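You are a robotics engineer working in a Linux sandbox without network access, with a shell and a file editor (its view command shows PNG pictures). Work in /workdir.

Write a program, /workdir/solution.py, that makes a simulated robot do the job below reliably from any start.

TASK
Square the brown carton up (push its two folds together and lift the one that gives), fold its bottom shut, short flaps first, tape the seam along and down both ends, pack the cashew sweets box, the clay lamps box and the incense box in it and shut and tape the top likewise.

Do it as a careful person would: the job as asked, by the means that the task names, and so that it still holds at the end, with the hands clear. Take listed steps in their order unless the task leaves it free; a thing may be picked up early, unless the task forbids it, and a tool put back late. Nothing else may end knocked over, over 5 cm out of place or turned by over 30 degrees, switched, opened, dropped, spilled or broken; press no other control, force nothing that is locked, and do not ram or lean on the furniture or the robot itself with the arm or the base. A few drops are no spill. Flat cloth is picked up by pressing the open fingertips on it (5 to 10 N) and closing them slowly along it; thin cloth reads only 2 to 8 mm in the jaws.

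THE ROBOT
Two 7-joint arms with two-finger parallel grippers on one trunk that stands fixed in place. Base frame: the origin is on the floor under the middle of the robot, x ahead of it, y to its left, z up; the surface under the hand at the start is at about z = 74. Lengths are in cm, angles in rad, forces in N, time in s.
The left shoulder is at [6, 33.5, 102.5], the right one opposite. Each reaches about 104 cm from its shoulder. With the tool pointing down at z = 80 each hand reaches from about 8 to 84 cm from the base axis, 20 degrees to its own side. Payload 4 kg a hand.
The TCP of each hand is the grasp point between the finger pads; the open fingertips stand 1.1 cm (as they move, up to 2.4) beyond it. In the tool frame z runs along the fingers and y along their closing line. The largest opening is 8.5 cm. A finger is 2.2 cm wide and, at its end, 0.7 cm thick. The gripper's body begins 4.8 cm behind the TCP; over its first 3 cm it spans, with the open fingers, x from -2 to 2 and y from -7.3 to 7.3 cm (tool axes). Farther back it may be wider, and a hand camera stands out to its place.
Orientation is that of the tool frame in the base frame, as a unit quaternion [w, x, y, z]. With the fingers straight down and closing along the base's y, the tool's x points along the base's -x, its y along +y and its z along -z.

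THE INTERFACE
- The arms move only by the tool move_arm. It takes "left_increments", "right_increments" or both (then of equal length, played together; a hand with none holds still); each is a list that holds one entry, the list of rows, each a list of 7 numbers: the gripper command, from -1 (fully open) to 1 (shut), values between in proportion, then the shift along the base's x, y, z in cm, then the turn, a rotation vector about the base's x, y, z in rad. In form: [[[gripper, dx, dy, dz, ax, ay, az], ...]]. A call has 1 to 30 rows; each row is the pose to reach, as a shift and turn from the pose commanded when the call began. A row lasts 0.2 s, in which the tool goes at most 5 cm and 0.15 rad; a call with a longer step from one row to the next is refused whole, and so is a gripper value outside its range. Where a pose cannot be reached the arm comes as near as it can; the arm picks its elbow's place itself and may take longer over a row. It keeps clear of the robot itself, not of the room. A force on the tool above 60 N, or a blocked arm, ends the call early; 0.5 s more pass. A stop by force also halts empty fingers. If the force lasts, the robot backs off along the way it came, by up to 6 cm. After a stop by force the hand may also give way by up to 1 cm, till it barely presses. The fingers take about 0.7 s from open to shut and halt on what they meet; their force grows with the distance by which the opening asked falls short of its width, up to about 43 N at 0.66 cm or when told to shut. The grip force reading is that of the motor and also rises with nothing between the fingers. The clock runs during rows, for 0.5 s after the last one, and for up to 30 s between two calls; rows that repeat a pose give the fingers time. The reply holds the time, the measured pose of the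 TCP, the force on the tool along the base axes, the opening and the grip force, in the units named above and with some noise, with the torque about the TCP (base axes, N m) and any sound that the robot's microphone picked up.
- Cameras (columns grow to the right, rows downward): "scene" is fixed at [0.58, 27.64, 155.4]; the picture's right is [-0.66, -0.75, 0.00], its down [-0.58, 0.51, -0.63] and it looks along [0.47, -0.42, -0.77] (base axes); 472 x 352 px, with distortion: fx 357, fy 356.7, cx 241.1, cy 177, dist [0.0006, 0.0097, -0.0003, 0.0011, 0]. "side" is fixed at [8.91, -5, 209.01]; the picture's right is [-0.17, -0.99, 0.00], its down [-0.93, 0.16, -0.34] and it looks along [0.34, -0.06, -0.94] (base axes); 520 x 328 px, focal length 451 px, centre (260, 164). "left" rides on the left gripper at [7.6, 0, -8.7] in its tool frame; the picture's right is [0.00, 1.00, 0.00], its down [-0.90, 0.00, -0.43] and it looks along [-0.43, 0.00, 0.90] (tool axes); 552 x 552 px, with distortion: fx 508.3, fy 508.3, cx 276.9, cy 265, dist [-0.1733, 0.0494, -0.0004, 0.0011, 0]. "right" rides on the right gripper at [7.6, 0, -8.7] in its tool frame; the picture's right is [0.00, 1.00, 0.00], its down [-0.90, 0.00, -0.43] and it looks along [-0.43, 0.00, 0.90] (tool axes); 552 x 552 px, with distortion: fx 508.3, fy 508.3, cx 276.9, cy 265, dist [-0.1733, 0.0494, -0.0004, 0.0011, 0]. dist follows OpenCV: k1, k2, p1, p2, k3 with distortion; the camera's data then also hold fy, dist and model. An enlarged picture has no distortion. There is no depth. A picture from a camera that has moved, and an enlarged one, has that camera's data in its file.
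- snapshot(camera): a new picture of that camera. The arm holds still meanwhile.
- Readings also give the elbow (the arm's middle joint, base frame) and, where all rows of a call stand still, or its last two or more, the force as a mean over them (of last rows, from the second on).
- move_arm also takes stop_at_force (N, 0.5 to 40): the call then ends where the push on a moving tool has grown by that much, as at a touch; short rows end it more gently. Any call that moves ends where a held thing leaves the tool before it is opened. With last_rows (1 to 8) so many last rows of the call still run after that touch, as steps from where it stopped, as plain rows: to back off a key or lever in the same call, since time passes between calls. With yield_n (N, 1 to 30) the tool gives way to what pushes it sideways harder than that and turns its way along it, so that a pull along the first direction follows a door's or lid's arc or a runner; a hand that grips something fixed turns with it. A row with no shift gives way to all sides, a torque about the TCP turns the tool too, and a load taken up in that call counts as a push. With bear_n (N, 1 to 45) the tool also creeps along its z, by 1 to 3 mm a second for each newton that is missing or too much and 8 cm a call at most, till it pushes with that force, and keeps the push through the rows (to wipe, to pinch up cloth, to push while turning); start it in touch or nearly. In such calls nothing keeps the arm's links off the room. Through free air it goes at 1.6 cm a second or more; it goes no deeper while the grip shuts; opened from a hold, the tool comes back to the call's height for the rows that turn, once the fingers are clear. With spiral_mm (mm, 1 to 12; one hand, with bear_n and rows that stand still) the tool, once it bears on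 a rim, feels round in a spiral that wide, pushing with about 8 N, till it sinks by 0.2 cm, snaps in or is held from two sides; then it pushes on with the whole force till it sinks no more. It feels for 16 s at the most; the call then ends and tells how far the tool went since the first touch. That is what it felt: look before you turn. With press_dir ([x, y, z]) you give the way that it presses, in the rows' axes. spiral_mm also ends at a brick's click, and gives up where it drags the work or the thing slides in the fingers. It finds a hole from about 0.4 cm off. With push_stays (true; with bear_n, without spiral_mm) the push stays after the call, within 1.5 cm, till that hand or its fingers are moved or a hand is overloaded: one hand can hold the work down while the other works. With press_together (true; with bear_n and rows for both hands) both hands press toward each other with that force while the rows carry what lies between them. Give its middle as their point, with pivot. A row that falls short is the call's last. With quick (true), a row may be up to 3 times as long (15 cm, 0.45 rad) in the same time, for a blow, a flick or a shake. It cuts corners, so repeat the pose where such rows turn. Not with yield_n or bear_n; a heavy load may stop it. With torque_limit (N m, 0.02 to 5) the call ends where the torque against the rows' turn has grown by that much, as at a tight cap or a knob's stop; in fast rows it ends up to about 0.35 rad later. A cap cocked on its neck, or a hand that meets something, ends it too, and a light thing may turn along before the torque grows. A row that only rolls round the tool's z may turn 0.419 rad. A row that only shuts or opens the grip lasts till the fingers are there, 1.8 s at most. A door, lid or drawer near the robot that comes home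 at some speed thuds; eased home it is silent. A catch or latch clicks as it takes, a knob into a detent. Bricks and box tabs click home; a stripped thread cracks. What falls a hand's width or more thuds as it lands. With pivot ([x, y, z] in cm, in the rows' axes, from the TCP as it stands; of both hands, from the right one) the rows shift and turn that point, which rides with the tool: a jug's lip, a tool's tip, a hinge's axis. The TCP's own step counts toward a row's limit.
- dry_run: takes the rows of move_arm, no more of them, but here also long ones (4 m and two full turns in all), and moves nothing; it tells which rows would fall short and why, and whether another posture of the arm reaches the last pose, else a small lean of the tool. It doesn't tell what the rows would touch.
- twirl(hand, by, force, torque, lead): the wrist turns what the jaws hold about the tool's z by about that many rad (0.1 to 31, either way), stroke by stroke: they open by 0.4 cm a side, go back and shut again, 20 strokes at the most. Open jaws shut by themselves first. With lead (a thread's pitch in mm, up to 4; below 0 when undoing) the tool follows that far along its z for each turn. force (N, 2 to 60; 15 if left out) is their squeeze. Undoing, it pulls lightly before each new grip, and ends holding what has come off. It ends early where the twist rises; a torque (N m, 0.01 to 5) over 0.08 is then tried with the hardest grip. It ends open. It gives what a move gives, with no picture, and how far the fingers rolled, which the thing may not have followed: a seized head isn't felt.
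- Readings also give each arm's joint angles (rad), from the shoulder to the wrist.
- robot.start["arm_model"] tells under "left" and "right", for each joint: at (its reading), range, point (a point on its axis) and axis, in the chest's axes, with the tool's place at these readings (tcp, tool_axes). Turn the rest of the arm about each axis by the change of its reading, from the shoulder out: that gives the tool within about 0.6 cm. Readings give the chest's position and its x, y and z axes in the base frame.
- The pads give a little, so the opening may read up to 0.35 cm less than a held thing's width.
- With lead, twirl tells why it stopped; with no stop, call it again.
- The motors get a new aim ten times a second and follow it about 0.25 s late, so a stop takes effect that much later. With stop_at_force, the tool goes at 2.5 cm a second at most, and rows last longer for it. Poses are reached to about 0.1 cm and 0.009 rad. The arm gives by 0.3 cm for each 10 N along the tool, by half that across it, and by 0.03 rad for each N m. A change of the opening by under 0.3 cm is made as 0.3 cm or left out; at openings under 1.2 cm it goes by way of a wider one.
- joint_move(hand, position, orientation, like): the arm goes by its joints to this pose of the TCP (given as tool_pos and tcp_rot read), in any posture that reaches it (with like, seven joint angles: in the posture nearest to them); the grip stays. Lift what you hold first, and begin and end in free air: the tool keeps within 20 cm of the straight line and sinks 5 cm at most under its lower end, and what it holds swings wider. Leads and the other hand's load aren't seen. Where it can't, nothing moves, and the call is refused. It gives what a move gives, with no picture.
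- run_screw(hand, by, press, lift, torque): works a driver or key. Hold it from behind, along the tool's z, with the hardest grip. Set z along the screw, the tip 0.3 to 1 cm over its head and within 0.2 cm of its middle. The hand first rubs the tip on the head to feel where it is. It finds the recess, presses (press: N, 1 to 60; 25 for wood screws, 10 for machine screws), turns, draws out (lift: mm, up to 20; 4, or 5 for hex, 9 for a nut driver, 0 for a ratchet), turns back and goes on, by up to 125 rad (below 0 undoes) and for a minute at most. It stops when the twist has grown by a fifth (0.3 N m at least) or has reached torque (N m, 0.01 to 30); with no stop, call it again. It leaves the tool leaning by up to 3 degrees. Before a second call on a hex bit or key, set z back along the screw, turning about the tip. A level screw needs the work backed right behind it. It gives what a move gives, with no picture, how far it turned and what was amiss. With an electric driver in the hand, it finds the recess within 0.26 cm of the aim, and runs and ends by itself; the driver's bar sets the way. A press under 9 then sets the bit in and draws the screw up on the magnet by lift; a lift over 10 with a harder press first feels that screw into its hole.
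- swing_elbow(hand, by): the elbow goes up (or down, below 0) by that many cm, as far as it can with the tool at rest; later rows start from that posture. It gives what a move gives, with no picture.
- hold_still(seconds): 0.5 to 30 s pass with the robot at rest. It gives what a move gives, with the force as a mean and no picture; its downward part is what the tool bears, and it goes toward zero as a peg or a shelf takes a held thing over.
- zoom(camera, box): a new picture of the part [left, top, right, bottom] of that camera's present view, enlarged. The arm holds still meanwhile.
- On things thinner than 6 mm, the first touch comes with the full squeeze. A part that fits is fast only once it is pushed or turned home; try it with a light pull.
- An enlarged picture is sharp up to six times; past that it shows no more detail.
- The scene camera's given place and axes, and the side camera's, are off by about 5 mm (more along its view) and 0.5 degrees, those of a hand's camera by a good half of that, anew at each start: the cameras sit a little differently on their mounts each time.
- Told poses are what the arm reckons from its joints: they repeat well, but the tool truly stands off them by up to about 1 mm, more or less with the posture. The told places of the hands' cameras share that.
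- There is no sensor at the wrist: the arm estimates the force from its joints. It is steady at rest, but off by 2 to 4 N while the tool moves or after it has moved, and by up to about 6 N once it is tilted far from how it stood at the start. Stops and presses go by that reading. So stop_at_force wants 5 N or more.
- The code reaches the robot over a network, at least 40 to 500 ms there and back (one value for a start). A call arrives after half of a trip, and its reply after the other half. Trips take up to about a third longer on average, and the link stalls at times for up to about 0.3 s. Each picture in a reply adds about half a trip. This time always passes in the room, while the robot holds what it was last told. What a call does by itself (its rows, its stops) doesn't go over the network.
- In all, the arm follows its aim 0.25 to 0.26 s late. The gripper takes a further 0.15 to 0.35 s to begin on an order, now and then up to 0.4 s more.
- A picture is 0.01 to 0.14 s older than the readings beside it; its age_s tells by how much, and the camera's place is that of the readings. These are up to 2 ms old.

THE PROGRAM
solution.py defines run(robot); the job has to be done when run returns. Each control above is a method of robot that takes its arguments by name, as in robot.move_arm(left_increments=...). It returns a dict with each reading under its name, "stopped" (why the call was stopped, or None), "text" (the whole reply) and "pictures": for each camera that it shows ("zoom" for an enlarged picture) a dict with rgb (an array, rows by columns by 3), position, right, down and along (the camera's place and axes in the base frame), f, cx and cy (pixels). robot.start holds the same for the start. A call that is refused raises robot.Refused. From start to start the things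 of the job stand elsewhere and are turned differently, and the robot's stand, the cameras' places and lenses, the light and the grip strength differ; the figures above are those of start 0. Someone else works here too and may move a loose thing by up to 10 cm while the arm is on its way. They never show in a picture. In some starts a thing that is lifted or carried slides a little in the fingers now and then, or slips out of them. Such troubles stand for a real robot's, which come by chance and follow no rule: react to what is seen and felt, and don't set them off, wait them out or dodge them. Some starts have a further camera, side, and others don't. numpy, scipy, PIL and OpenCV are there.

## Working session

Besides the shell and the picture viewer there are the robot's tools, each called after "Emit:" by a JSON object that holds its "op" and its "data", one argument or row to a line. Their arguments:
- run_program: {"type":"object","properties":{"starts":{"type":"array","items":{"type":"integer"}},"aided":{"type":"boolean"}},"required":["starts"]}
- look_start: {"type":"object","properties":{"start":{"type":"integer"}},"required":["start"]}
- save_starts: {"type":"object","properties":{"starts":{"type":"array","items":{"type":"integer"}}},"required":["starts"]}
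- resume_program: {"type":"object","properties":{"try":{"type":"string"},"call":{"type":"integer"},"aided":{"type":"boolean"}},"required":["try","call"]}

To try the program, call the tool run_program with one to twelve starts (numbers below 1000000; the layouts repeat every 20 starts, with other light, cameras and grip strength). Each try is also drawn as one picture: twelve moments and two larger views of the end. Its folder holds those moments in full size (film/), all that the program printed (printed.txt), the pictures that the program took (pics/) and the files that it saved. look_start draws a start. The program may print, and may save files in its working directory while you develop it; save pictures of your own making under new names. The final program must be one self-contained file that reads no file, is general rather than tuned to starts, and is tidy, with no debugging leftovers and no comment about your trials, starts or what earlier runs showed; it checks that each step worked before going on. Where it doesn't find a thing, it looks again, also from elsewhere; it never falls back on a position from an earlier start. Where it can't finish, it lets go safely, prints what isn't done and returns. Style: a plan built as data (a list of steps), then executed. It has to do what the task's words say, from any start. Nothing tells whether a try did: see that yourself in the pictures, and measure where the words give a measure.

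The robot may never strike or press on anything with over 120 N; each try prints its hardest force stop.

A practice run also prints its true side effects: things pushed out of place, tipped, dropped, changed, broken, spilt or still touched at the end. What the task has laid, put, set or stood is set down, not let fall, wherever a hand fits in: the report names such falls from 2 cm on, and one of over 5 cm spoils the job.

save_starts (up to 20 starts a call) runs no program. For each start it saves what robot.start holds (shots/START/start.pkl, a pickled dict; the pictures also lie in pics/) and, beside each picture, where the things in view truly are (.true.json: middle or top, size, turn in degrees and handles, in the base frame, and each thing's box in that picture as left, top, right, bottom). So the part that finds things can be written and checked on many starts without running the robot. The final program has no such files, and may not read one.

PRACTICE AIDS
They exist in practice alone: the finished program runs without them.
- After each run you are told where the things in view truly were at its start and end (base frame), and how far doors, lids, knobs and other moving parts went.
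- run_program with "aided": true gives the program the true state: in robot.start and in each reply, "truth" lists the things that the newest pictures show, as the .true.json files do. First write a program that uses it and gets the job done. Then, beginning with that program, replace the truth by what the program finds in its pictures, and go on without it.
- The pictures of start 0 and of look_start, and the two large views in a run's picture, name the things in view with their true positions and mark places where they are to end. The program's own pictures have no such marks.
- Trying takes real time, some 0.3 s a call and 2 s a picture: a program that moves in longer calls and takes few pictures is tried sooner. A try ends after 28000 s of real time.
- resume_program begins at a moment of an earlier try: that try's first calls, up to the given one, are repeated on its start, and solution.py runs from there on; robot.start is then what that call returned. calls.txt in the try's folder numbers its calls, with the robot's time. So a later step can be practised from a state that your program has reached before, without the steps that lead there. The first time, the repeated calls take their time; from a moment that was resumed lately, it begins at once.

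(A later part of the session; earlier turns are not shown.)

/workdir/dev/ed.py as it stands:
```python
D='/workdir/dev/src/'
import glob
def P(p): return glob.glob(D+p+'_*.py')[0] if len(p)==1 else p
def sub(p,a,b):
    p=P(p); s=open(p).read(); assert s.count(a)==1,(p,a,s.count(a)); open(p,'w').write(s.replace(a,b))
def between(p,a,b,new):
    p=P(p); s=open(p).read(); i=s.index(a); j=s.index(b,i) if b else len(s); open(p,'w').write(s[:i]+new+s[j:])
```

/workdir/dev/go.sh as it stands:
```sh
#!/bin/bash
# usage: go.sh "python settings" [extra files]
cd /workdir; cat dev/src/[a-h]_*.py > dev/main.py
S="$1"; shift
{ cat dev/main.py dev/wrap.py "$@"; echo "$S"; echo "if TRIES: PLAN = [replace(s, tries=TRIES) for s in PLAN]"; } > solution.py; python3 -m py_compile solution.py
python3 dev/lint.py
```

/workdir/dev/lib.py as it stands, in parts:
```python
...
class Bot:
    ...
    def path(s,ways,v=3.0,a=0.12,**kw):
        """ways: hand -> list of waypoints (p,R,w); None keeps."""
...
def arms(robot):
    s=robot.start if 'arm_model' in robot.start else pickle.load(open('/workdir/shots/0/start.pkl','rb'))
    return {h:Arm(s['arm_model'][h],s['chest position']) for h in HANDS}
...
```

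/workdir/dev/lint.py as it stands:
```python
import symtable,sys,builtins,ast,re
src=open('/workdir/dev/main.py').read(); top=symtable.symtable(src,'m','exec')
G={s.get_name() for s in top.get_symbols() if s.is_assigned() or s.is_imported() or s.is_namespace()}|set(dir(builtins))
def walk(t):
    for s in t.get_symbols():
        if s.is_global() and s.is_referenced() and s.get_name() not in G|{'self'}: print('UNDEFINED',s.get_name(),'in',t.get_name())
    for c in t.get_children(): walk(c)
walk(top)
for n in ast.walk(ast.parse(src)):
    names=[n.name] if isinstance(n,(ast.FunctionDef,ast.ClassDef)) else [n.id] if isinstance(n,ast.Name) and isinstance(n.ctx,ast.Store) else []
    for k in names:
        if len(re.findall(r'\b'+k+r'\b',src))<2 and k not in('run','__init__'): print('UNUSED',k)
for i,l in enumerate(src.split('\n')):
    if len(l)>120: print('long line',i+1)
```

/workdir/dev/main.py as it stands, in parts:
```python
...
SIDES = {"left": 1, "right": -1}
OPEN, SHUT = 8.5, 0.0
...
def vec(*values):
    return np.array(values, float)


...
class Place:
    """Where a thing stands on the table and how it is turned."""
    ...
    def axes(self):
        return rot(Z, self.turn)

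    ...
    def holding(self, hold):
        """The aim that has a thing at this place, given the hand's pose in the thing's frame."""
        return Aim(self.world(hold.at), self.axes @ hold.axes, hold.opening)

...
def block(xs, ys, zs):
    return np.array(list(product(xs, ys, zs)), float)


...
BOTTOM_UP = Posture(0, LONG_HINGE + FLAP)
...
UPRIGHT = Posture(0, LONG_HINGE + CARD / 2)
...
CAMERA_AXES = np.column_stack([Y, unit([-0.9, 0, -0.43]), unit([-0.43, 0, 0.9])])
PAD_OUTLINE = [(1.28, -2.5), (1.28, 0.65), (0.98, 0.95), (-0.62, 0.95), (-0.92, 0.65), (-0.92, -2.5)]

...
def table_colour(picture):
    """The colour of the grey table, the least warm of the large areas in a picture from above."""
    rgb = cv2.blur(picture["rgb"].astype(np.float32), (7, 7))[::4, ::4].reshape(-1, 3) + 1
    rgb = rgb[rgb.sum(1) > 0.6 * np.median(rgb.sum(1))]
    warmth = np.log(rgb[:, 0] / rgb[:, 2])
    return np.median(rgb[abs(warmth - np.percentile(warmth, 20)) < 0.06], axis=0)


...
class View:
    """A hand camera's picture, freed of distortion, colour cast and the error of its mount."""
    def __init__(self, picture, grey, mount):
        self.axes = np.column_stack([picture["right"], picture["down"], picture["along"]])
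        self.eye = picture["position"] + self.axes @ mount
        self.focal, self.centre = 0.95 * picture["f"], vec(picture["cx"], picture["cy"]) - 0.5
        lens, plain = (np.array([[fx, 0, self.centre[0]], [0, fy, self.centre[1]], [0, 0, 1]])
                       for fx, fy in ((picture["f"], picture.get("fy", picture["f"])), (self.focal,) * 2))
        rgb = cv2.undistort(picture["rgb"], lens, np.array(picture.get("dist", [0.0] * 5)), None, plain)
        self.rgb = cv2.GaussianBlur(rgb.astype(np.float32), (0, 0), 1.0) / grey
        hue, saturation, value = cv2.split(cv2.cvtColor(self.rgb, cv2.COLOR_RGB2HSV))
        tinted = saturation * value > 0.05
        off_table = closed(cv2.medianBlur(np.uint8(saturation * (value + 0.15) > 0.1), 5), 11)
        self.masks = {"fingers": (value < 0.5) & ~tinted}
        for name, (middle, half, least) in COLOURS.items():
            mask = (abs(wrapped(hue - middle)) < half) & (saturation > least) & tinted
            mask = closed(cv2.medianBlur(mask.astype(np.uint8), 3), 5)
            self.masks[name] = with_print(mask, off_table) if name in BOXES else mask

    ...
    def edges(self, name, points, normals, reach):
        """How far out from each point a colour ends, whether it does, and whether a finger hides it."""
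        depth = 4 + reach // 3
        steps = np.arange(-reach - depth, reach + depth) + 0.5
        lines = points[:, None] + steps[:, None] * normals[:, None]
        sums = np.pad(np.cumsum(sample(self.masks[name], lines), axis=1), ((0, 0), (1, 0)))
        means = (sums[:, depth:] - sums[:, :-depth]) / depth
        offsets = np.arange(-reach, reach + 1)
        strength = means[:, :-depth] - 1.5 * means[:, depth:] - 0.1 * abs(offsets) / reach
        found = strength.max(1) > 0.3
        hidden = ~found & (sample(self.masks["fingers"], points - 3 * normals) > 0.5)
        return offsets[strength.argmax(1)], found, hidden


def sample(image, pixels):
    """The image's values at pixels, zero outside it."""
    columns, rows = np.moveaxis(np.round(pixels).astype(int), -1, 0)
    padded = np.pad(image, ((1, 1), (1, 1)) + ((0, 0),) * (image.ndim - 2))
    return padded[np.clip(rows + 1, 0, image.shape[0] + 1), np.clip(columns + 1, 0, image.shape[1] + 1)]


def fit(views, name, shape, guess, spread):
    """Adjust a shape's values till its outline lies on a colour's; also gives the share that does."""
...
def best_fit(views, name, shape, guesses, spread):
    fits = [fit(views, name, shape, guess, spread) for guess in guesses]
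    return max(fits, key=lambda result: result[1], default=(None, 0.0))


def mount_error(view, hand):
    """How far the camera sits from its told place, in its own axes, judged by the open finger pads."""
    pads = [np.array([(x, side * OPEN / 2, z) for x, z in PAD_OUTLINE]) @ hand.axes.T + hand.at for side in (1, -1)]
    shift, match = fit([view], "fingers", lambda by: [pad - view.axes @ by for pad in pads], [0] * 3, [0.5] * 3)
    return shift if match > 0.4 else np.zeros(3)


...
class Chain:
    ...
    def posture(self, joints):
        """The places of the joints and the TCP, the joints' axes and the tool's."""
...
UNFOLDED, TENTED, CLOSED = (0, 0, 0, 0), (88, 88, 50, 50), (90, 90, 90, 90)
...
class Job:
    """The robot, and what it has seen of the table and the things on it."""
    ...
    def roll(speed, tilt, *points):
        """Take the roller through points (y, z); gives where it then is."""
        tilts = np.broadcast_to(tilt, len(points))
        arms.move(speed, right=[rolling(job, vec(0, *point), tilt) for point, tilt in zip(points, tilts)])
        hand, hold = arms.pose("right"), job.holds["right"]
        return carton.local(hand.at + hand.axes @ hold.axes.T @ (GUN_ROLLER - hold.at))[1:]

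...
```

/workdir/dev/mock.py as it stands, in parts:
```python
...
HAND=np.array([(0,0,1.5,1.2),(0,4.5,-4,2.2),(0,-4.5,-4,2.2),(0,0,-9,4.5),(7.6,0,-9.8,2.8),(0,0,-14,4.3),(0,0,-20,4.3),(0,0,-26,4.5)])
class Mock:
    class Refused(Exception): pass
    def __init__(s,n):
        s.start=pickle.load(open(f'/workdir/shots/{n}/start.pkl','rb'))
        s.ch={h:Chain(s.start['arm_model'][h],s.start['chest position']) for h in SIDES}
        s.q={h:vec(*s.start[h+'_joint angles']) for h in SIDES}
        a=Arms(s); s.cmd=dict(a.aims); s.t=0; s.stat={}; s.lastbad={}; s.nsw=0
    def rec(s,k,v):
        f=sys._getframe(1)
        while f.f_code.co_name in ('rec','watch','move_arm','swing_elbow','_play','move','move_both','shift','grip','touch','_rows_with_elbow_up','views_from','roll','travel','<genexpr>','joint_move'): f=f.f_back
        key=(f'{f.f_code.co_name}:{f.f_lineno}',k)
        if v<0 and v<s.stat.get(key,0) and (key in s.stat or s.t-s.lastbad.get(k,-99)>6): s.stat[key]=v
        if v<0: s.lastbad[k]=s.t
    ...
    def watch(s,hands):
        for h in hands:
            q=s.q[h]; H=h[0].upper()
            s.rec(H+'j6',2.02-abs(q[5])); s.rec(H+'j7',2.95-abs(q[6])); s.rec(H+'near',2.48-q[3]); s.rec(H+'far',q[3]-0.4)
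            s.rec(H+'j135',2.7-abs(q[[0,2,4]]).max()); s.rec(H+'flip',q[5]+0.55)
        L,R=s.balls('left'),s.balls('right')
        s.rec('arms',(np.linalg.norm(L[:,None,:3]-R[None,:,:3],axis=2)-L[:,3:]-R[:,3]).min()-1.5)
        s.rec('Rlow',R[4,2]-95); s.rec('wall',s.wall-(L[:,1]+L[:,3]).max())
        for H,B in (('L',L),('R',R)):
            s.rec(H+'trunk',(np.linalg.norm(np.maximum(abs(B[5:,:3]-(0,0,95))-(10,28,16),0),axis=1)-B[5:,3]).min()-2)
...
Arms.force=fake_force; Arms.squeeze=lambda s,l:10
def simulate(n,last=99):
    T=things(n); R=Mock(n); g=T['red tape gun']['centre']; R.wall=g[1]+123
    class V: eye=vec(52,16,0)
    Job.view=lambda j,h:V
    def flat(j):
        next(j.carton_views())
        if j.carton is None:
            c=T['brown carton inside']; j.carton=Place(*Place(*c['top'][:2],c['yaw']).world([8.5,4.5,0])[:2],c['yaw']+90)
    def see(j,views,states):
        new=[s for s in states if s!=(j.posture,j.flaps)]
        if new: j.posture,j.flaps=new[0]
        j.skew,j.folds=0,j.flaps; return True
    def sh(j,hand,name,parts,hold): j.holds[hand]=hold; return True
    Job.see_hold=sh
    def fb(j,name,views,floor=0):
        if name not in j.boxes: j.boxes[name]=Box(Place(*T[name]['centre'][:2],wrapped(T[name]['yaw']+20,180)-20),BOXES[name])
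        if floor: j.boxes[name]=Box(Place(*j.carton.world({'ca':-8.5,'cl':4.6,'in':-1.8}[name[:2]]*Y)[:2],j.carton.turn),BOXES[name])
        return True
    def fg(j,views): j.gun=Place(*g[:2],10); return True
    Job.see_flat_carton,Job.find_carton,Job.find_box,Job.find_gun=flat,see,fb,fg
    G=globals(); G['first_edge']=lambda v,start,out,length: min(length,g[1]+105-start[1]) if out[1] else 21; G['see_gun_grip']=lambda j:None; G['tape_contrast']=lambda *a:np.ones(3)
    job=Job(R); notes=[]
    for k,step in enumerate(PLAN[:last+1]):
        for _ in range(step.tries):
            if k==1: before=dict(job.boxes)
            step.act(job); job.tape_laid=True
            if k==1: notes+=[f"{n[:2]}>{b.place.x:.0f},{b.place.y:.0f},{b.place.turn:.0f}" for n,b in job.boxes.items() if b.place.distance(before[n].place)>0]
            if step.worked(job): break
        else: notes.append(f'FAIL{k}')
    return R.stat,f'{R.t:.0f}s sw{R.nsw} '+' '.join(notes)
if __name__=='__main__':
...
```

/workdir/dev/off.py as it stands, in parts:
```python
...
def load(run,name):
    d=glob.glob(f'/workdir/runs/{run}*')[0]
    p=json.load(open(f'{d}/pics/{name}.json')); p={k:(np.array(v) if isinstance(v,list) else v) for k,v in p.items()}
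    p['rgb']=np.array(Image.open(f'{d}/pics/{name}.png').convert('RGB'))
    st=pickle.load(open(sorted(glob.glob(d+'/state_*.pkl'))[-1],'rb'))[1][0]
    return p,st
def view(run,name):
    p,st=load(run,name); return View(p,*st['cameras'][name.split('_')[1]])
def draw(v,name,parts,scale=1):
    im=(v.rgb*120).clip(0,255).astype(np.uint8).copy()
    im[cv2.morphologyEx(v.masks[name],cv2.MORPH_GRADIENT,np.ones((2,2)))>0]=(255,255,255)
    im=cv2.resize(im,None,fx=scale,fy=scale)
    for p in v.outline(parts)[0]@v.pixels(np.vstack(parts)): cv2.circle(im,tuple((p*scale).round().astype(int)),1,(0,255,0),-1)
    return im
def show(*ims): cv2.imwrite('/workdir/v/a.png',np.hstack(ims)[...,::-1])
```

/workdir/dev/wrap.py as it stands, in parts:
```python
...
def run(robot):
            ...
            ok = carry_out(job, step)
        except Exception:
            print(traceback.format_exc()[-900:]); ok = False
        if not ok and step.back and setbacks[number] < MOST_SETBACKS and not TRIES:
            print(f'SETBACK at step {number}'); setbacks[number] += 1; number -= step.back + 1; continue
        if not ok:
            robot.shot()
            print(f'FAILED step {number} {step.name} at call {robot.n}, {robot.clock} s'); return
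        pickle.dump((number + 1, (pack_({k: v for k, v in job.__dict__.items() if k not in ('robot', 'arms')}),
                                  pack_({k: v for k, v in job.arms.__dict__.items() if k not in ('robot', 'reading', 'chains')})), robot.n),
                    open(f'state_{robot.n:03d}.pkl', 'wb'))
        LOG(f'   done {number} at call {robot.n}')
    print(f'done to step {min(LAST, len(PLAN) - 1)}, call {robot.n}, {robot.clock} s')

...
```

View /workdir/v/a.png

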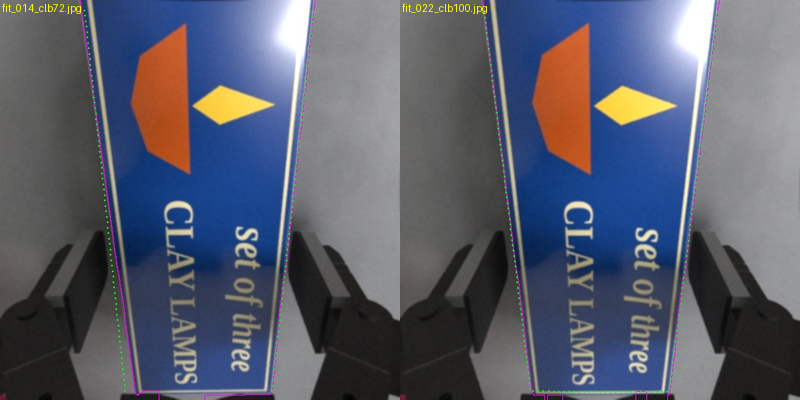

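```bash
cd /workdir/dev && cat off.py; python3 - <<'E'
import cv2,numpy as np,glob
a=cv2.imread('/workdir/runs/042_start12/fit_022_clb100.jpg')
print(sorted(glob.glob('/workdir/runs/042_start3/fit_04*')))
b=cv2.imread(glob.glob('/workdir/runs/042_start3/fit_042*')[0])
cv2.imwrite('/workdir/v/a.png',np.hstack([a,b]))
E
grep -n "fit clay\|see_hold" ../runs/042_start12/log.txt | head -12; python3 - <<'E'
import pickle,glob
for r in ('12','19','3','5'):
    f=sorted(glob.glob(f'/workdir/runs/042_start{r}/state_*'))[0]
    print(r,pickle.load(open(f,'rb'))[1][0]['cameras'])
E
```

```text
import pickle,json,glob,sys
from PIL import Image
exec(open('/workdir/dev/main.py').read())
np.set_printoptions(precision=2,suppress=True,linewidth=200)
def load(run,name):
    d=glob.glob(f'/workdir/runs/{run}*')[0]
    p=json.load(open(f'{d}/pics/{name}.json')); p={k:(np.array(v) if isinstance(v,list) else v) for k,v in p.items()}
    p['rgb']=np.array(Image.open(f'{d}/pics/{name}.png').convert('RGB'))
    st=pickle.load(open(sorted(glob.glob(d+'/state_*.pkl'))[-1],'rb'))[1][0]
    return p,st
def view(run,name):
    p,st=load(run,name); return View(p,*st['cameras'][name.split('_')[1]])
def draw(v,name,parts,scale=1):
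    im=(v.rgb*120).clip(0,255).astype(np.uint8).copy()
    im[cv2.morphologyEx(v.masks[name],cv2.MORPH_GRADIENT,np.ones((2,2)))>0]=(255,255,255)
    im=cv2.resize(im,None,fx=scale,fy=scale)
    for p in v.outline(parts)[0]@v.pixels(np.vstack(parts)): cv2.circle(im,tuple((p*scale).round().astype(int)),1,(0,255,0),-1)
    return im
def show(*ims): cv2.imwrite('/workdir/v/a.png',np.hstack(ims)[...,::-1])
['/workdir/runs/042_start3/fit_042_clb100.jpg', '/workdir/runs/042_start3/fit_049_ib41.jpg']
9:      fit clay lamps box (45.5,22.2,115.0) 1.00
10:      fit clay lamps box (45.6,22.1,108.1) 0.55
28:      fit clay lamps box (44.9,21.9,-66.1) 0.61
29:      fit clay lamps box (45.3,22.1,-65.4) 0.47
34:      fit clay lamps box (0.0,0.1,1.3,-3.8) 0.72
35:   seen see_hold True (-2.1,0.0,4.4) 3.8
42:      fit clay lamps box (45.5,22.2,114.8) 1.00
43:      fit clay lamps box (45.6,22.0,-71.6) 0.52
50:      fit clay lamps box (44.9,21.9,-65.7) 0.59
51:      fit clay lamps box (45.3,22.1,-65.4) 0.48
56:      fit clay lamps box (0.0,0.1,1.5,-0.6) 1.00
57:   seen see_hold True (-2.1,0.0,4.6) 0.6
12 {'left': (array([101.408165,  99.81633 ,  97.      ], dtype=float32), array([ 0.12354699, -0.38330162,  0.62767599])), 'right': (array([109.14286 , 113.061226, 113.38776 ], dtype=float32), array([-0.15297962, -0.19115601, -0.16768663]))}
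19 {'left': (array([86.36735 , 89.244896, 90.244896], dtype=float32), array([-0.13937541, -0.02766617,  0.24760754])), 'right': (array([121.04082, 115.36735, 110.46939], dtype=float32), array([-0.09412509, -0.32207913,  0.46257657]))}
3 {'left': (array([103.44898, 105.38776, 105.55102], dtype=float32), array([0.07974788, 0.17510118, 0.43387947])), 'right': (array([115.17347 , 113.46939 , 109.408165], dtype=float32), array([-0.10958605, -0.25896531, -0.21229951]))}
5 {'left': (array([114.67347, 113.55102, 107.32653], dtype=float32), array([0.02395155, 0.03134651, 0.40926649])), 'right': (array([123.5102 , 122.14286, 117.85714], dtype=float32), array([-0.16813257, -0.04677665,  0.62845515]))}
```

View /workdir/v/a.png

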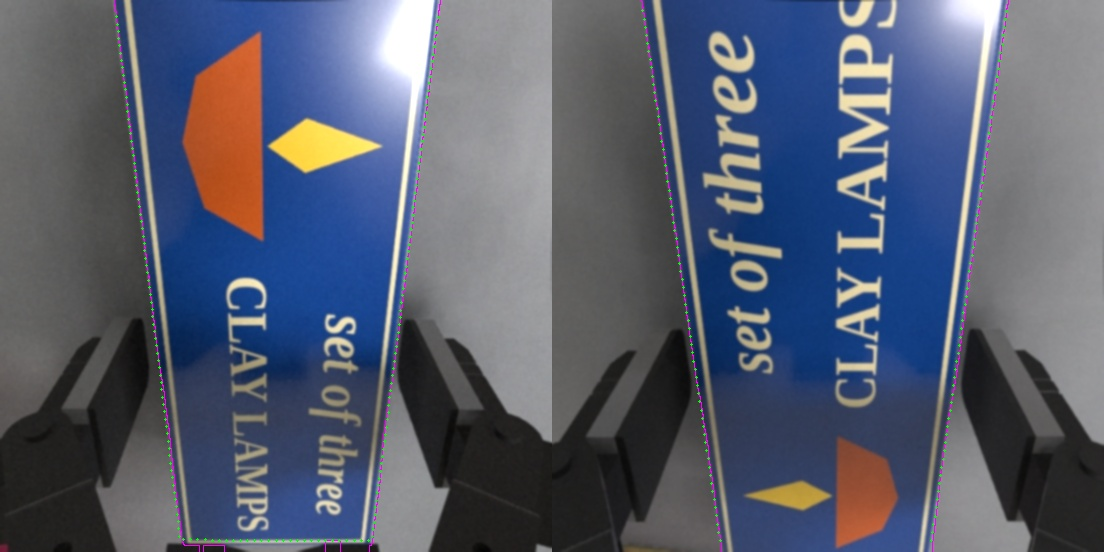

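```bash
cd /workdir/dev && cat > /tmp/m.py <<'E'
exec(open('/workdir/dev/off.py').read())
ims=[]
for r in ('12','3'):
    d=f'042_start{r}'
    n=sorted(glob.glob(f'/workdir/runs/{d}/pics/*_left.png'))[1].split('/')[-1][:-4]
    p,st=load(d,n); print(n,{k:v for k,v in p.items() if k!='rgb'})
    s=pickle.load(open(f'/workdir/shots/{r}/start.pkl','rb'))
    R=Rotation.from_quat(np.roll(s['left_tcp_rot'],-1)).as_matrix(); q=s['pictures']['left']
    print((np.array(q['position'])-s['left_tool_pos'])@R)
    v=view(d,n)
    A=v.axes@CAMERA_AXES.T; at=p['position']-A@((np.array(q['position'])-s['left_tool_pos'])@R)
    pads=[np.array([(x, side * OPEN / 2, z) for x, z in PAD_OUTLINE]) @ A.T + at for side in (1, -1)]
    v.masks['fingers']=v.masks['fingers'].astype(np.uint8)
    ims.append(draw(v,'fingers',pads))
show(*ims)
E
python3 /tmp/m.py
```

```text
005_left {'position': array([ 52.12,  16.02, 135.91]), 'right': array([ 0., -1.,  0.]), 'down': array([-1., -0., -0.]), 'along': array([ 0., -0., -1.]), 'f': 508.3, 'cx': 276.9, 'cy': 265.0, 'fy': 508.3, 'dist': array([-0.17,  0.05, -0.  ,  0.  ,  0.  ]), 'model': 'radial', 'age_s': 0.048}
[ 7.6  -0.02 -8.52]Traceback (most recent call last):
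  File "/tmp/m.py", line 6, in <module>
    p,st=load(d,n); print(n,{k:v for k,v in p.items() if k!='rgb'})
         ~~~~^^^^^
  File "<string>", line 9, in load
EOFError: Ran out of input
```

View /workdir/v/a.png

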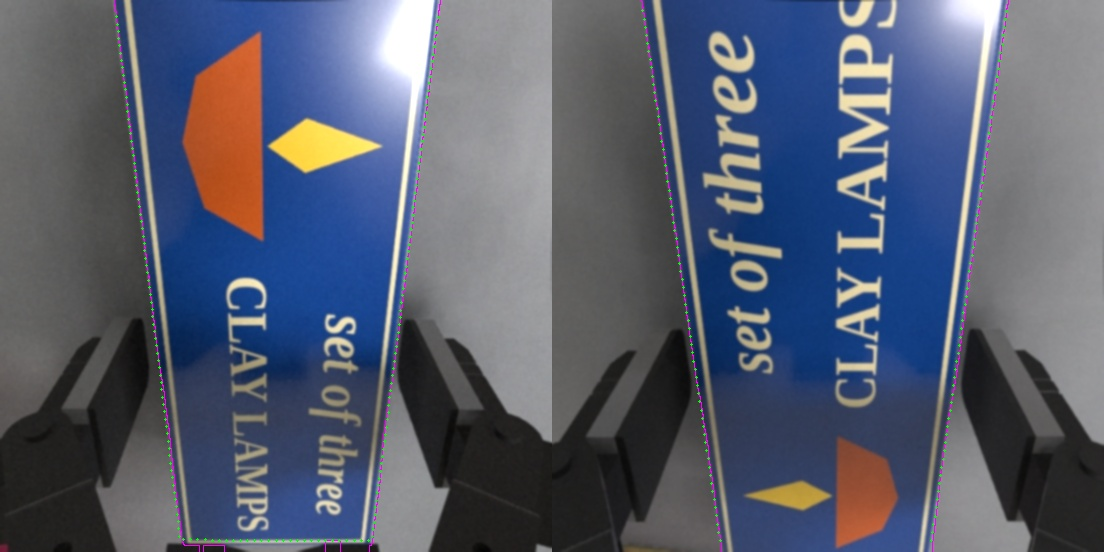

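```bash
cd /workdir/dev && find ../runs/042* -name 'state_*' -size 0 -delete; python3 - <<'E'
import sys; sys.path.insert(0,'/workdir/dev')
from ed import *
sub('/workdir/dev/wrap.py',"if k not in ('robot', 'arms')}","if k not in ('robot', 'arms', 'tape_passes')}")
E
python3 /tmp/m.py
```

```text
005_left {'position': array([ 52.12,  16.02, 135.91]), 'right': array([ 0., -1.,  0.]), 'down': array([-1., -0., -0.]), 'along': array([ 0., -0., -1.]), 'f': 508.3, 'cx': 276.9, 'cy': 265.0, 'fy': 508.3, 'dist': array([-0.17,  0.05, -0.  ,  0.  ,  0.  ]), 'model': 'radial', 'age_s': 0.048}
[ 7.6  -0.02 -8.52]
003_left {'position': array([ 52.06,  16.  , 136.09]), 'right': array([ 0., -1.,  0.]), 'down': array([-1., -0., -0.]), 'along': array([ 0., -0., -1.]), 'f': 508.3, 'cx': 276.9, 'cy': 265.0, 'fy': 508.3, 'dist': array([-0.17,  0.05, -0.  ,  0.  ,  0.  ]), 'model': 'radial', 'age_s': 0.025}
[ 7.68 -0.04 -8.72]
```

View /workdir/v/a.png

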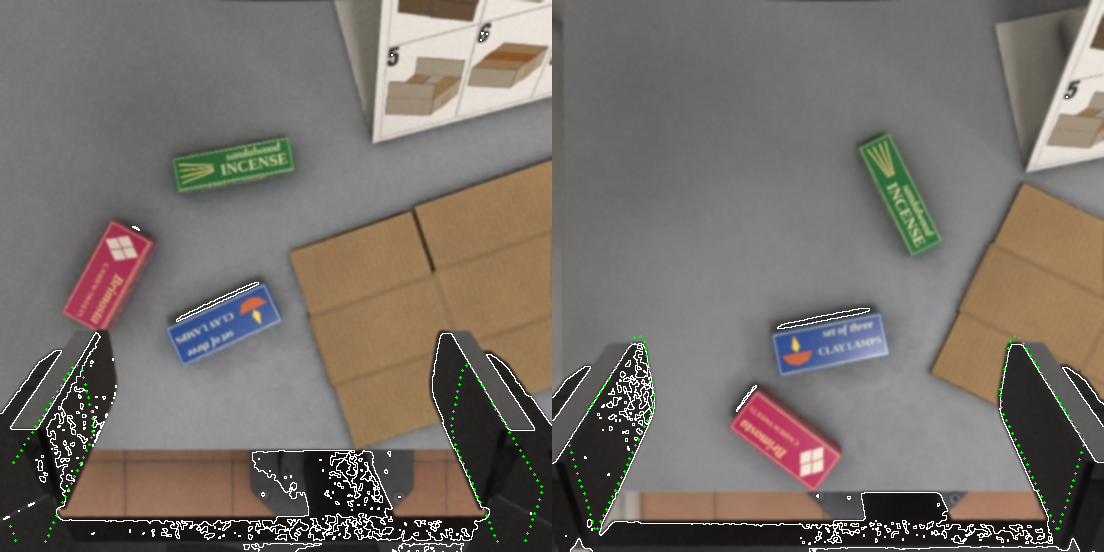

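```bash
cd /workdir/dev && python3 - <<'E'
import sys; sys.path.insert(0,'/workdir/dev')
from ed import *
sub('b','''        self.masks = {"fingers": (value < 0.5) & ~tinted}
''','''        self.masks = {"fingers": cv2.medianBlur(np.uint8((value < 0.5) & (saturation * value < 0.1)), 5)}
''')
sub('b','''    shift, match = fit([view], "fingers", lambda by: [pad - view.axes @ by for pad in pads], [0] * 3, [0.5] * 3)
''','''    guesses = block((-0.3, 0.3), (-0.3, 0.3), (-1, -0.3, 0.3, 1))
    shift, match = best_fit([view], "fingers", lambda by: [pad - view.axes @ by for pad in pads], guesses, [0.5] * 3)
''')
E
./go.sh ""; cat > /tmp/m2.py <<'E'
exec(open('/workdir/dev/off.py').read())
import time
ims=[]; res=[]
for r in sorted(int(x.split('/')[-1]) for x in glob.glob('/workdir/shots/*') if x.split('/')[-1].isdigit()):
    s=pickle.load(open(f'/workdir/shots/{r}/start.pkl','rb'))
    for h in SIDES:
        p=s['pictures'][h]; R=Rotation.from_quat(np.roll(s[h+'_tcp_rot'],-1)).as_matrix(); at=np.array(s[h+'_tool_pos'])
        v=View(p,table_colour(p),np.zeros(3))
        pads=[np.array([(x, side * OPEN / 2, z) for x, z in PAD_OUTLINE]) @ R.T + at for side in (1, -1)]
        sh=lambda by:[pad - v.axes @ by for pad in pads]
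        a,m=fit([v],'fingers',sh,[0]*3,[.5]*3); t=time.time()
        b,n=best_fit([v],'fingers',sh,block((-0.3, 0.3), (-0.3, 0.3), (-1, -0.3, 0.3, 1)),[.5]*3)
        res.append((n,r,h,b,draw(v,'fingers',sh(b))[290:]))
        if abs(a-b).max()>0.1: print(r,h,a,round(m,2),b,round(n,2),round(time.time()-t,2))
res.sort(key=lambda x:x[0]); print([round(float(x[0]),2) for x in res]); B=np.array([x[3] for x in res]); print(B.mean(0),B.std(0))
print([(x[1],x[2]) for x in res[:6]])
I=[x[4] for x in res[:6]]; show(np.vstack(I[:3]),np.vstack(I[3:]))
E
python3 /tmp/m2.py
```

```text
6 right [ 0.18 -0.23 -0.48] 0.95 [ 0.2  -0.3  -0.32] 0.95 0.17
12 left [ 0.12  0.25 -0.95] 0.94 [ 0.09  0.09 -0.51] 0.94 0.17
[0.85, 0.86, 0.88, 0.88, 0.89, 0.9, 0.91, 0.91, 0.91, 0.92, 0.92, 0.93, 0.94, 0.94, 0.95, 0.95, 0.95, 0.95, 0.95, 0.95, 0.95, 0.95, 0.95, 0.95, 0.95, 0.96, 0.96, 0.96, 0.96, 0.96, 0.96, 0.97, 0.97, 0.97, 0.97, 0.98, 0.98, 0.98, 0.98, 0.98]
[-0.02 -0.    0.02] [0.16 0.17 0.35]
[(10, 'right'), (10, 'left'), (7, 'left'), (15, 'right'), (5, 'right'), (15, 'left')]
```

View /workdir/v/a.png

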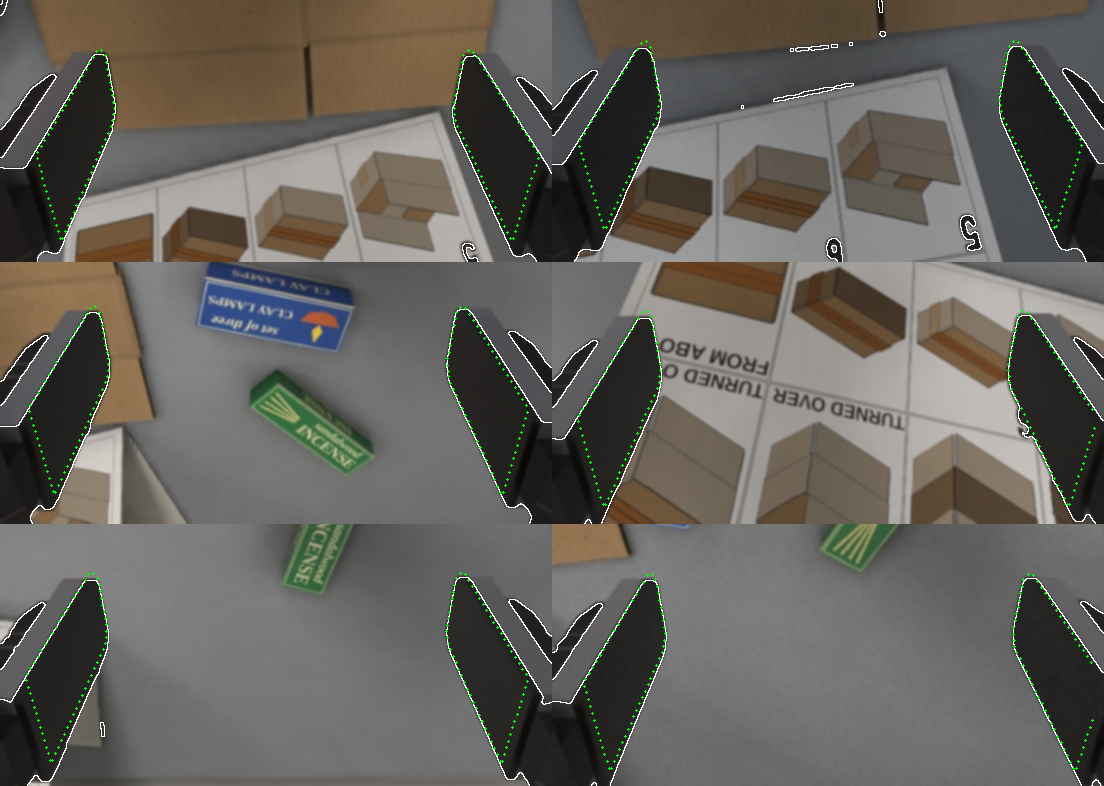

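```bash
cd /workdir/dev && cat > /tmp/m3.py <<'E'
exec(open('/workdir/dev/off.py').read())
s=pickle.load(open(f'/workdir/shots/12/start.pkl','rb')); h='left'
p=s['pictures'][h]; R=Rotation.from_quat(np.roll(s[h+'_tcp_rot'],-1)).as_matrix(); at=np.array(s[h+'_tool_pos'])
v=View(p,table_colour(p),np.zeros(3))
pads=[np.array([(x, side * OPEN / 2, z) for x, z in PAD_OUTLINE]) @ R.T + at for side in (1, -1)]
sh=lambda by:[pad - v.axes @ by for pad in pads]
show(np.vstack([draw(v,'fingers',sh(vec(*b)),2)[620:] for b in ((.12,.25,-.95),(.09,.09,-.51))]))
E
python3 /tmp/m3.py
```

```text
(no output)
```

View /workdir/v/a.png

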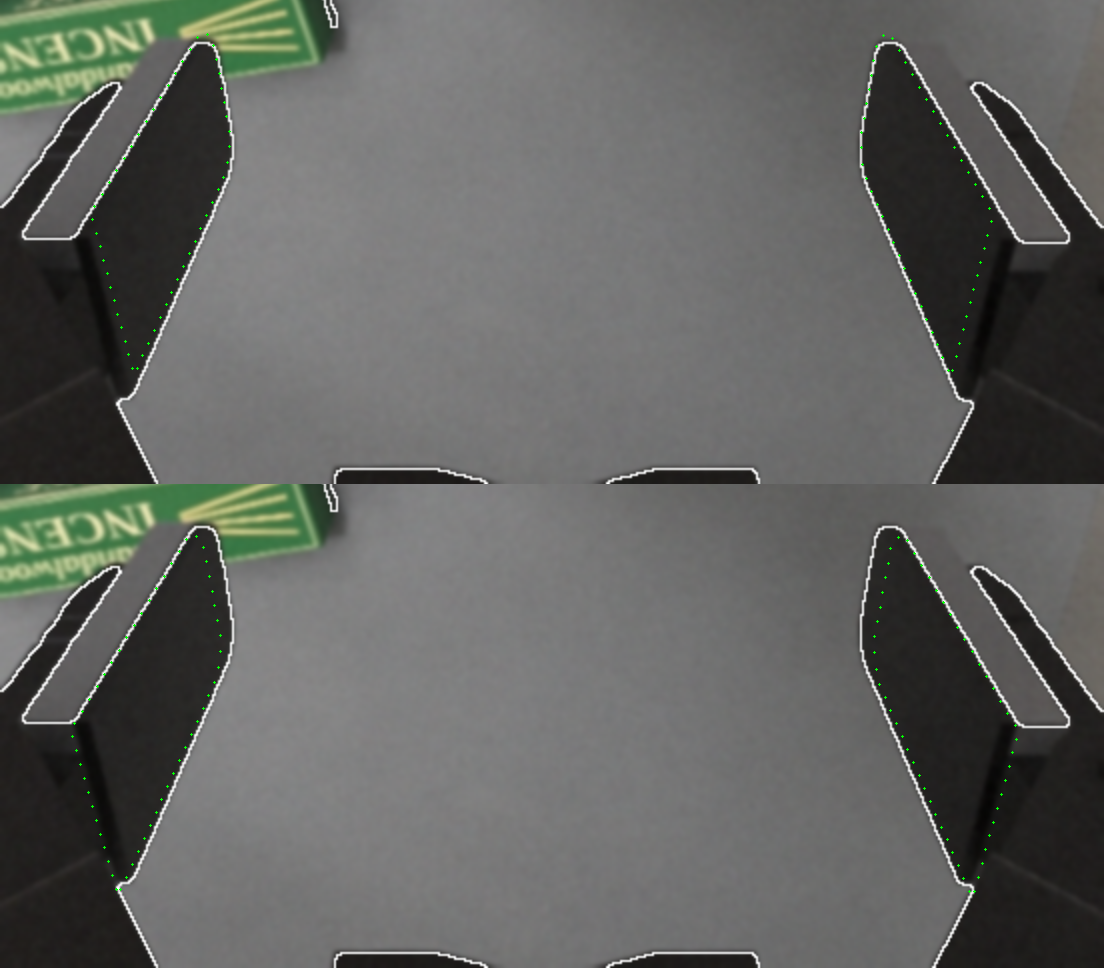

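```bash
cd /workdir/dev && python3 - <<'E'
import sys; sys.path.insert(0,'/workdir/dev')
from ed import *
sub('b','''        hidden = ~found & (sample(self.masks["fingers"], points - 3 * normals) > 0.5)
''','''        hidden = ~found & (sample(self.masks["fingers"], points - 3 * normals) > 0.5) & (name != "fingers")
''')
E
./go.sh ""; cat > /tmp/m4.py <<'E'
exec(open('/workdir/dev/off.py').read())
D=[]
for r in range(20):
    s=pickle.load(open(f'/workdir/shots/{r}/start.pkl','rb'))
    for h in SIDES:
        p=s['pictures'][h]; R=Rotation.from_quat(np.roll(s[h+'_tcp_rot'],-1)).as_matrix(); at=np.array(s[h+'_tool_pos'])
        D.append((View(p,table_colour(p),np.zeros(3)),R,at))
def pads(o,R,at):
    a,b,z,w=o; out=[(a,-2.5),(a,z-.3),(a-.3,z),(b+.3,z),(b,z-.3),(b,-2.5)]
    return [np.array([(x, side * w, zz) for x, zz in out]) @ R.T + at for side in (1, -1)]
o=vec(1.28,-.92,.95,4.25)
for it in range(3):
    res=[]
    for v,R,at in D:
        b,n=best_fit([v],'fingers',lambda by:[p-v.axes@by for p in pads(o,R,at)],block((0,),(-0.3, 0.3), (-1, -0.3, 0.3, 1)),[.5]*3)
        a,m=fit([v],'fingers',lambda by:[p-v.axes@by for p in pads(o,R,at)],[0]*3,[.5]*3)
        c,k=fit([v],'fingers',lambda by:[p-v.axes@by[:3] for p in pads(o+np.r_[by[3:],0],R,at)],np.r_[b,0,0,0],[.5]*3+[.3]*3)
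        res.append(np.r_[b,n,c[3:],k,abs(a-b).max()])
    res=np.array(res); print(o,res.mean(0),res.std(0),res[:,3].min(),res[:,-1].max()); o[:3]+=res[:,4:7].mean(0)
E
python3 /tmp/m4.py
```

```text
[ 1.28 -0.92  0.95  4.25] [-0.02  0.    0.02  0.74  0.07 -0.08  0.24  0.76  0.01] [0.16 0.18 0.37 0.04 0.01 0.01 0.1  0.02 0.02] 0.6532258064516129 0.0937452711151884
[ 1.35 -1.    1.19  4.25] [-0.02 -0.13  0.25  0.78  0.   -0.    0.13  0.78  0.01] [0.16 0.18 0.37 0.02 0.01 0.01 0.06 0.03 0.01] 0.7310924369747899 0.034645501627378936
[ 1.35 -1.    1.32  4.25] [-0.02 -0.18  0.35  0.79 -0.    0.    0.04  0.79  0.02] [0.16 0.18 0.38 0.03 0.01 0.01 0.04 0.04 0.06] 0.7131147540983607 0.3749440714907718
```

```bash
cd /workdir/dev && python3 - <<'E'
import sys; sys.path.insert(0,'/workdir/dev')
from ed import *
sub('b','''    guesses = block((-0.3, 0.3), (-0.3, 0.3), (-1, -0.3, 0.3, 1))
''','''    guesses = [(0, 0, depth) for depth in (0, -0.8, 0.8)]
''')
sub('b','[(1.28, -2.5), (1.28, 0.65), (0.98, 0.95), (-0.62, 0.95), (-0.92, 0.65), (-0.92, -2.5)]','[(1.35, -2.5), (1.35, 0.65), (1.05, 0.95), (-0.7, 0.95), (-1.0, 0.65), (-1.0, -2.5)]')
E
./go.sh ""; sed -i 's/o=vec(1.28,-.92,.95,4.25)/o=vec(1.35,-1,.95,4.25)/; s/range(3):/range(1):/' /tmp/m4.py; python3 /tmp/m4.py
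python3 - <<'E'
import json,glob,numpy as np
GUNS={5:(38.9,-60.6),8:(58.9,-60.6),9:(48.9,-60.6),10:(58.9,-65.6),13:(48.9,-50.6),17:(53.9,-45.6)}
for s in range(20):
    T={}
    for f in glob.glob(f'/workdir/shots/{s}/pics/*.true.json'):
        for t in json.load(open(f))['things']: T[t['name']]=t
    g=T['red tape gun']['centre'] if 'red tape gun' in T else GUNS[s]
    l=T.get('carton leaflet')
    if s==0: print(l, T['red tape gun'])
    if l:
        a=np.radians(l['yaw']); u=np.array([np.cos(a),np.sin(a)]); w=np.array([-u[1],u[0]]); c=np.array(l['centre'][:2])
        print(s,np.round(g[:2]),'leaflet',l['centre'][:2],l['yaw'],'near corners',[np.round(c+k*u*l['size'][0]/2-w*l['size'][1]/2).tolist() for k in (-1,1)])
E
ls ../runs/042_start5/film
```

```text
[ 1.35 -1.    0.95  4.25] [-0.02 -0.03  0.03  0.75  0.   -0.    0.26  0.77  0.01] [0.16 0.18 0.37 0.02 0.01 0.01 0.09 0.02 0.01] 0.7232142857142857 0.06664744991015098
{'name': 'carton leaflet', 'centre': [86.4, -24.2, 87.3], 'size': [42.0, 19.3, 26.5], 'yaw': -80.0, 'tilt': 0, 'foot_top_z': [74.0, 100.5], 'box': [-24, 383, 107, 522]} {'name': 'red tape gun', 'centre': [48.9, -60.6, 76.9], 'size': [30.7, 12.5, 5.8], 'yaw': 10.0, 'tilt': 0, 'foot_top_z': [74.0, 79.8], 'handles': [[40.0, -63.9, 76.9]]}
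0 [ 49. -61.] leaflet [86.4, -24.2] -80.0 near corners [[73.0, -5.0], [81.0, -47.0]]
1 [ 44. -56.] leaflet [75.9, -23.0] -78.0 near corners [[62.0, -4.0], [71.0, -46.0]]
3 [ 44. -56.] leaflet [77.3, -27.8] -79.0 near corners [[64.0, -9.0], [72.0, -50.0]]
4 [ 54. -56.] leaflet [86.8, -31.1] -91.0 near corners [[78.0, -10.0], [77.0, -52.0]]
5 [ 39. -61.] leaflet [69.5, -20.3] -107.0 near corners [[66.0, 3.0], [54.0, -38.0]]
6 [ 44. -61.] leaflet [81.6, -24.7] -87.0 near corners [[71.0, -4.0], [73.0, -46.0]]
7 [ 44. -56.] leaflet [79.1, -30.3] -97.0 near corners [[72.0, -8.0], [67.0, -50.0]]
9 [ 49. -61.] leaflet [87.2, -16.0] -98.0 near corners [[81.0, 6.0], [75.0, -35.0]]
12 [ 49. -46.] leaflet [82.5, -14.6] -75.0 near corners [[68.0, 3.0], [79.0, -37.0]]
14 [ 39. -56.] leaflet [78.9, -14.0] -83.0 near corners [[67.0, 6.0], [72.0, -36.0]]
15 [ 49. -51.] leaflet [84.7, -23.1] -75.0 near corners [[70.0, -5.0], [81.0, -46.0]]
16 [ 44. -61.] leaflet [80.8, -14.3] -91.0 near corners [[72.0, 7.0], [71.0, -35.0]]
18 [ 54. -51.] leaflet [87.3, -17.6] -106.0 near corners [[84.0, 5.0], [72.0, -35.0]]
19 [ 39. -56.] leaflet [70.9, -24.7] -95.0 near corners [[63.0, -3.0], [59.0, -45.0]]
00_0s.png
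01_17s.png
02_46s.png
03_67s.png
04_83s.png
05_101s.png
06_129s.png
07_153s.png
08_185s.png
09_221s.png
10_278s.png
11_318s.png
```

View /workdir/runs/042_start5/film.png

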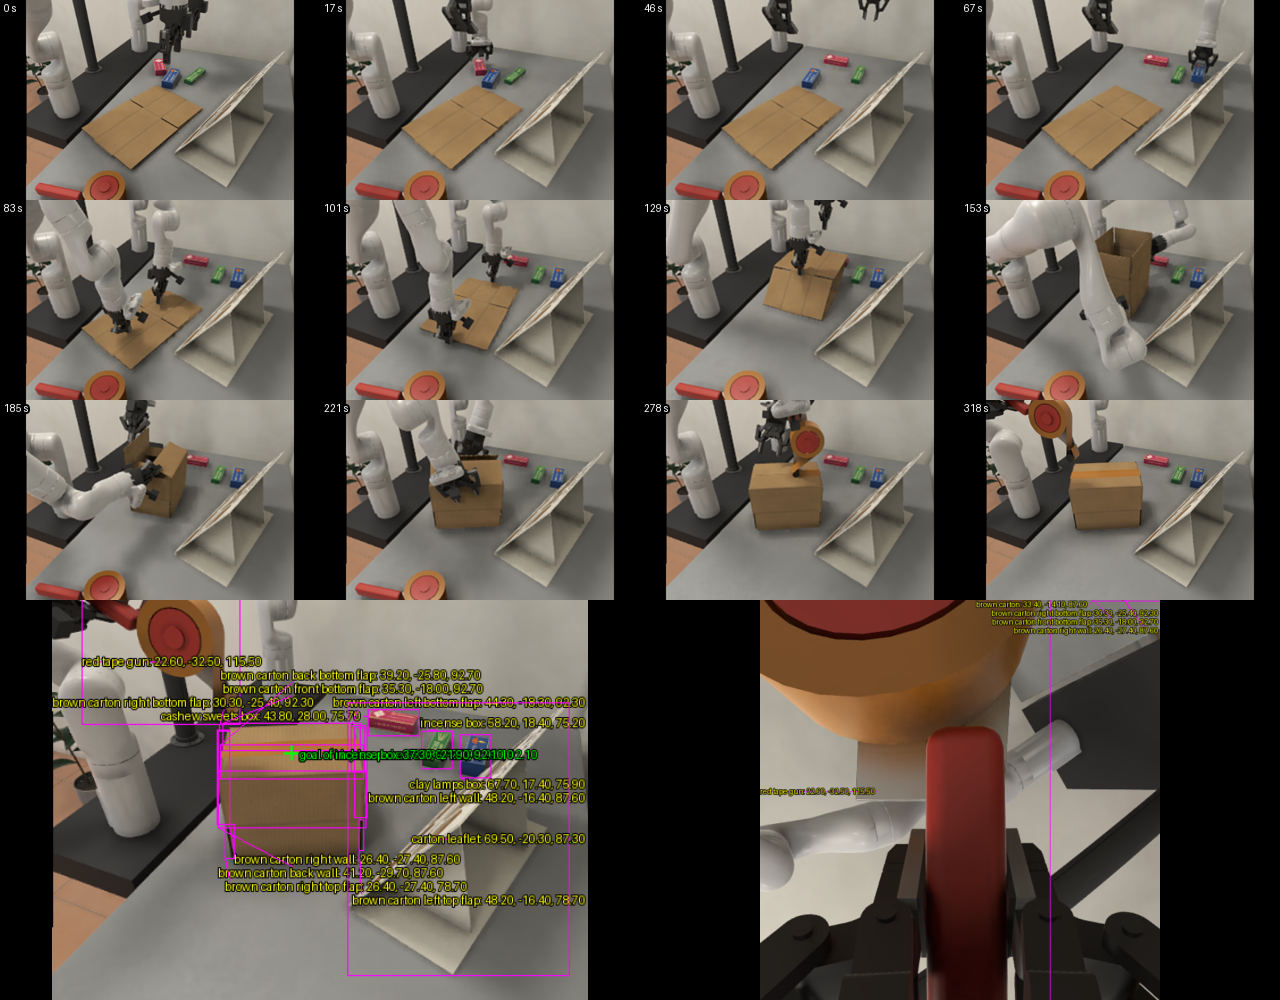

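```bash
cd /workdir/dev && python3 - <<'E'
import sys; sys.path.insert(0,'/workdir/dev')
from ed import *
sub('/workdir/dev/mock.py',"""        s.rec('Rlow',""","""        if s.job and s.job.arms.holding['right']:
            P,_,A=s.ch['right'].posture(s.q['right']); hd=s.job.holds['right']
            G=P[7]+(np.array([(x,-1.7,3.2) for x in (-14,-11,-8)])-hd.at)@hd.axes@A.T
            t=np.linspace(0,1,20)[:,None]; U=np.vstack([P[1]+t*(P[3]-P[1]),P[1]-25*t*Z])
            g=np.linalg.norm(G[:,None]-U[None],axis=2).min(); s.gun=min(s.gun,g); s.rec('gun',g-GUNGAP)
        s.rec('Rlow',""")
sub('/workdir/dev/mock.py',"s.nsw=0\n","s.nsw=0; s.job=None; s.gun=99\n")
sub('/workdir/dev/mock.py',"job=Job(R); notes=[]","job=R.job=Job(R); notes=[]")
sub('/workdir/dev/mock.py',"class Mock:","GUNGAP=10\nclass Mock:")
sub('/workdir/dev/mock.py',"def simulate(n,last=99):","def simulate(n,last=99,only=None,site=None):")
sub('/workdir/dev/mock.py',"""        for _ in range(step.tries):
            if k==1: before""","""        if k and site: job.tape_site=site
        if only and k not in only:
            job.carton=job.carton if k<2 else job.site; job.posture,job.flaps=(BOTTOM_UP if k<12 else UPRIGHT),TENTED; continue
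        for _ in range(step.tries):
            if k==1: before""")
sub('/workdir/dev/mock.py',"sw{R.nsw} '","sw{R.nsw} gun{R.gun:.1f} '")
E
python3 mock.py 5 19 3 12 8 -v | head -5; cat > /tmp/s.py <<'E'
import sys; sys.path.insert(0,'/workdir/dev')
from mock import *
from multiprocessing import Pool
def f(a):
    st,notes=simulate(a[0],only=(0,6,7,8,9,10,19,20,21,22,23),site=Place(*a[1:]))
    w={}
    for (where,k),v in st.items():
        if where.split(':')[0] in ('tape_seam','swivel','press_down'): w[k]=min(w.get(k,0),v)
    return f"{a} {notes} "+' '.join(f'{k}{v:.2f}' for k,v in sorted(w.items()))
if __name__=='__main__':
    for l in Pool(2).map(f,eval(sys.argv[1])): print(l)
E
python3 /tmp/s.py "[(5,x,y,t) for x in (40,43) for y in (-16,-22,-28) for t in (-50,-60,-72)]"
```

```text
5 648s sw13 gun4.0 cl>67,18,-90 in>58,19,-90 ca>43,28,0
19 647s sw11 gun3.4 cl>42,22,0 in>58,19,-90 ca>43,32,0
3 649s sw14 gun4.8 cl>57,25,-90 in>66,19,-90 ca>44,31,0
12 629s sw13 gun3.7 cl>44,49,0 in>65,26,-90
8 643s sw14 gun11.0 cl>48,22,0 in>68,20,0 ca>47,32,0
(5, 40, -16, -50) 275s sw7 gun6.1  Lflip-0.04 Rj6-0.02 gun-3.12
(5, 40, -16, -60) 281s sw9 gun2.6  Lflip-0.14 Rnear-0.03 gun-5.49
(5, 40, -16, -72) 284s sw9 gun5.6  Rnear-0.23 Rtrunk-3.20 gun-3.85
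(5, 40, -22, -50) 275s sw8 gun9.0  Rj6-0.11 arms-1.91 gun-0.92
(5, 40, -22, -60) 282s sw10 gun4.6  Lflip-0.07 Rj6-0.02 arms-0.01 gun-4.99
(5, 40, -22, -72) 288s sw11 gun1.2  Rj6-0.04 Rnear-0.06 gun-7.55
(5, 40, -28, -50) 288s sw10 gun12.0  Lfar-0.17 Rj6-0.21 arms-5.14
(5, 40, -28, -60) 288s sw10 gun8.5  Lfar-0.09 Lflip-0.05 Rj6-0.12 arms-3.07 gun-1.54
(5, 40, -28, -72) 289s sw12 gun3.2  Rj6-0.06 gun-6.73
(5, 43, -16, -50) 273s sw6 gun8.3  Rj6-0.04 arms-0.52 gun-0.76
(5, 43, -16, -60) 280s sw9 gun5.5  gun-2.79
(5, 43, -16, -72) 284s sw9 gun6.7  Rnear-0.21 Rtrunk-1.37 gun-3.27
(5, 43, -22, -50) 278s sw9 gun10.4  Rj6-0.13 arms-0.50
(5, 43, -22, -60) 282s sw10 gun6.3  Rj6-0.03 arms-0.26 gun-2.85
(5, 43, -22, -72) 287s sw10 gun3.1  Rj6-0.01 Rnear-0.03 gun-4.90
(5, 43, -28, -50) 288s sw10 gun13.2  Lfar-0.79 Lj6-0.09 Rj6-0.23 arms-3.30
(5, 43, -28, -60) 285s sw9 gun9.5  Lfar-0.22 Rj6-0.13 arms-1.72 gun-0.34
(5, 43, -28, -72) 286s sw11 gun4.2  Rj6-0.04 gun-4.82
```

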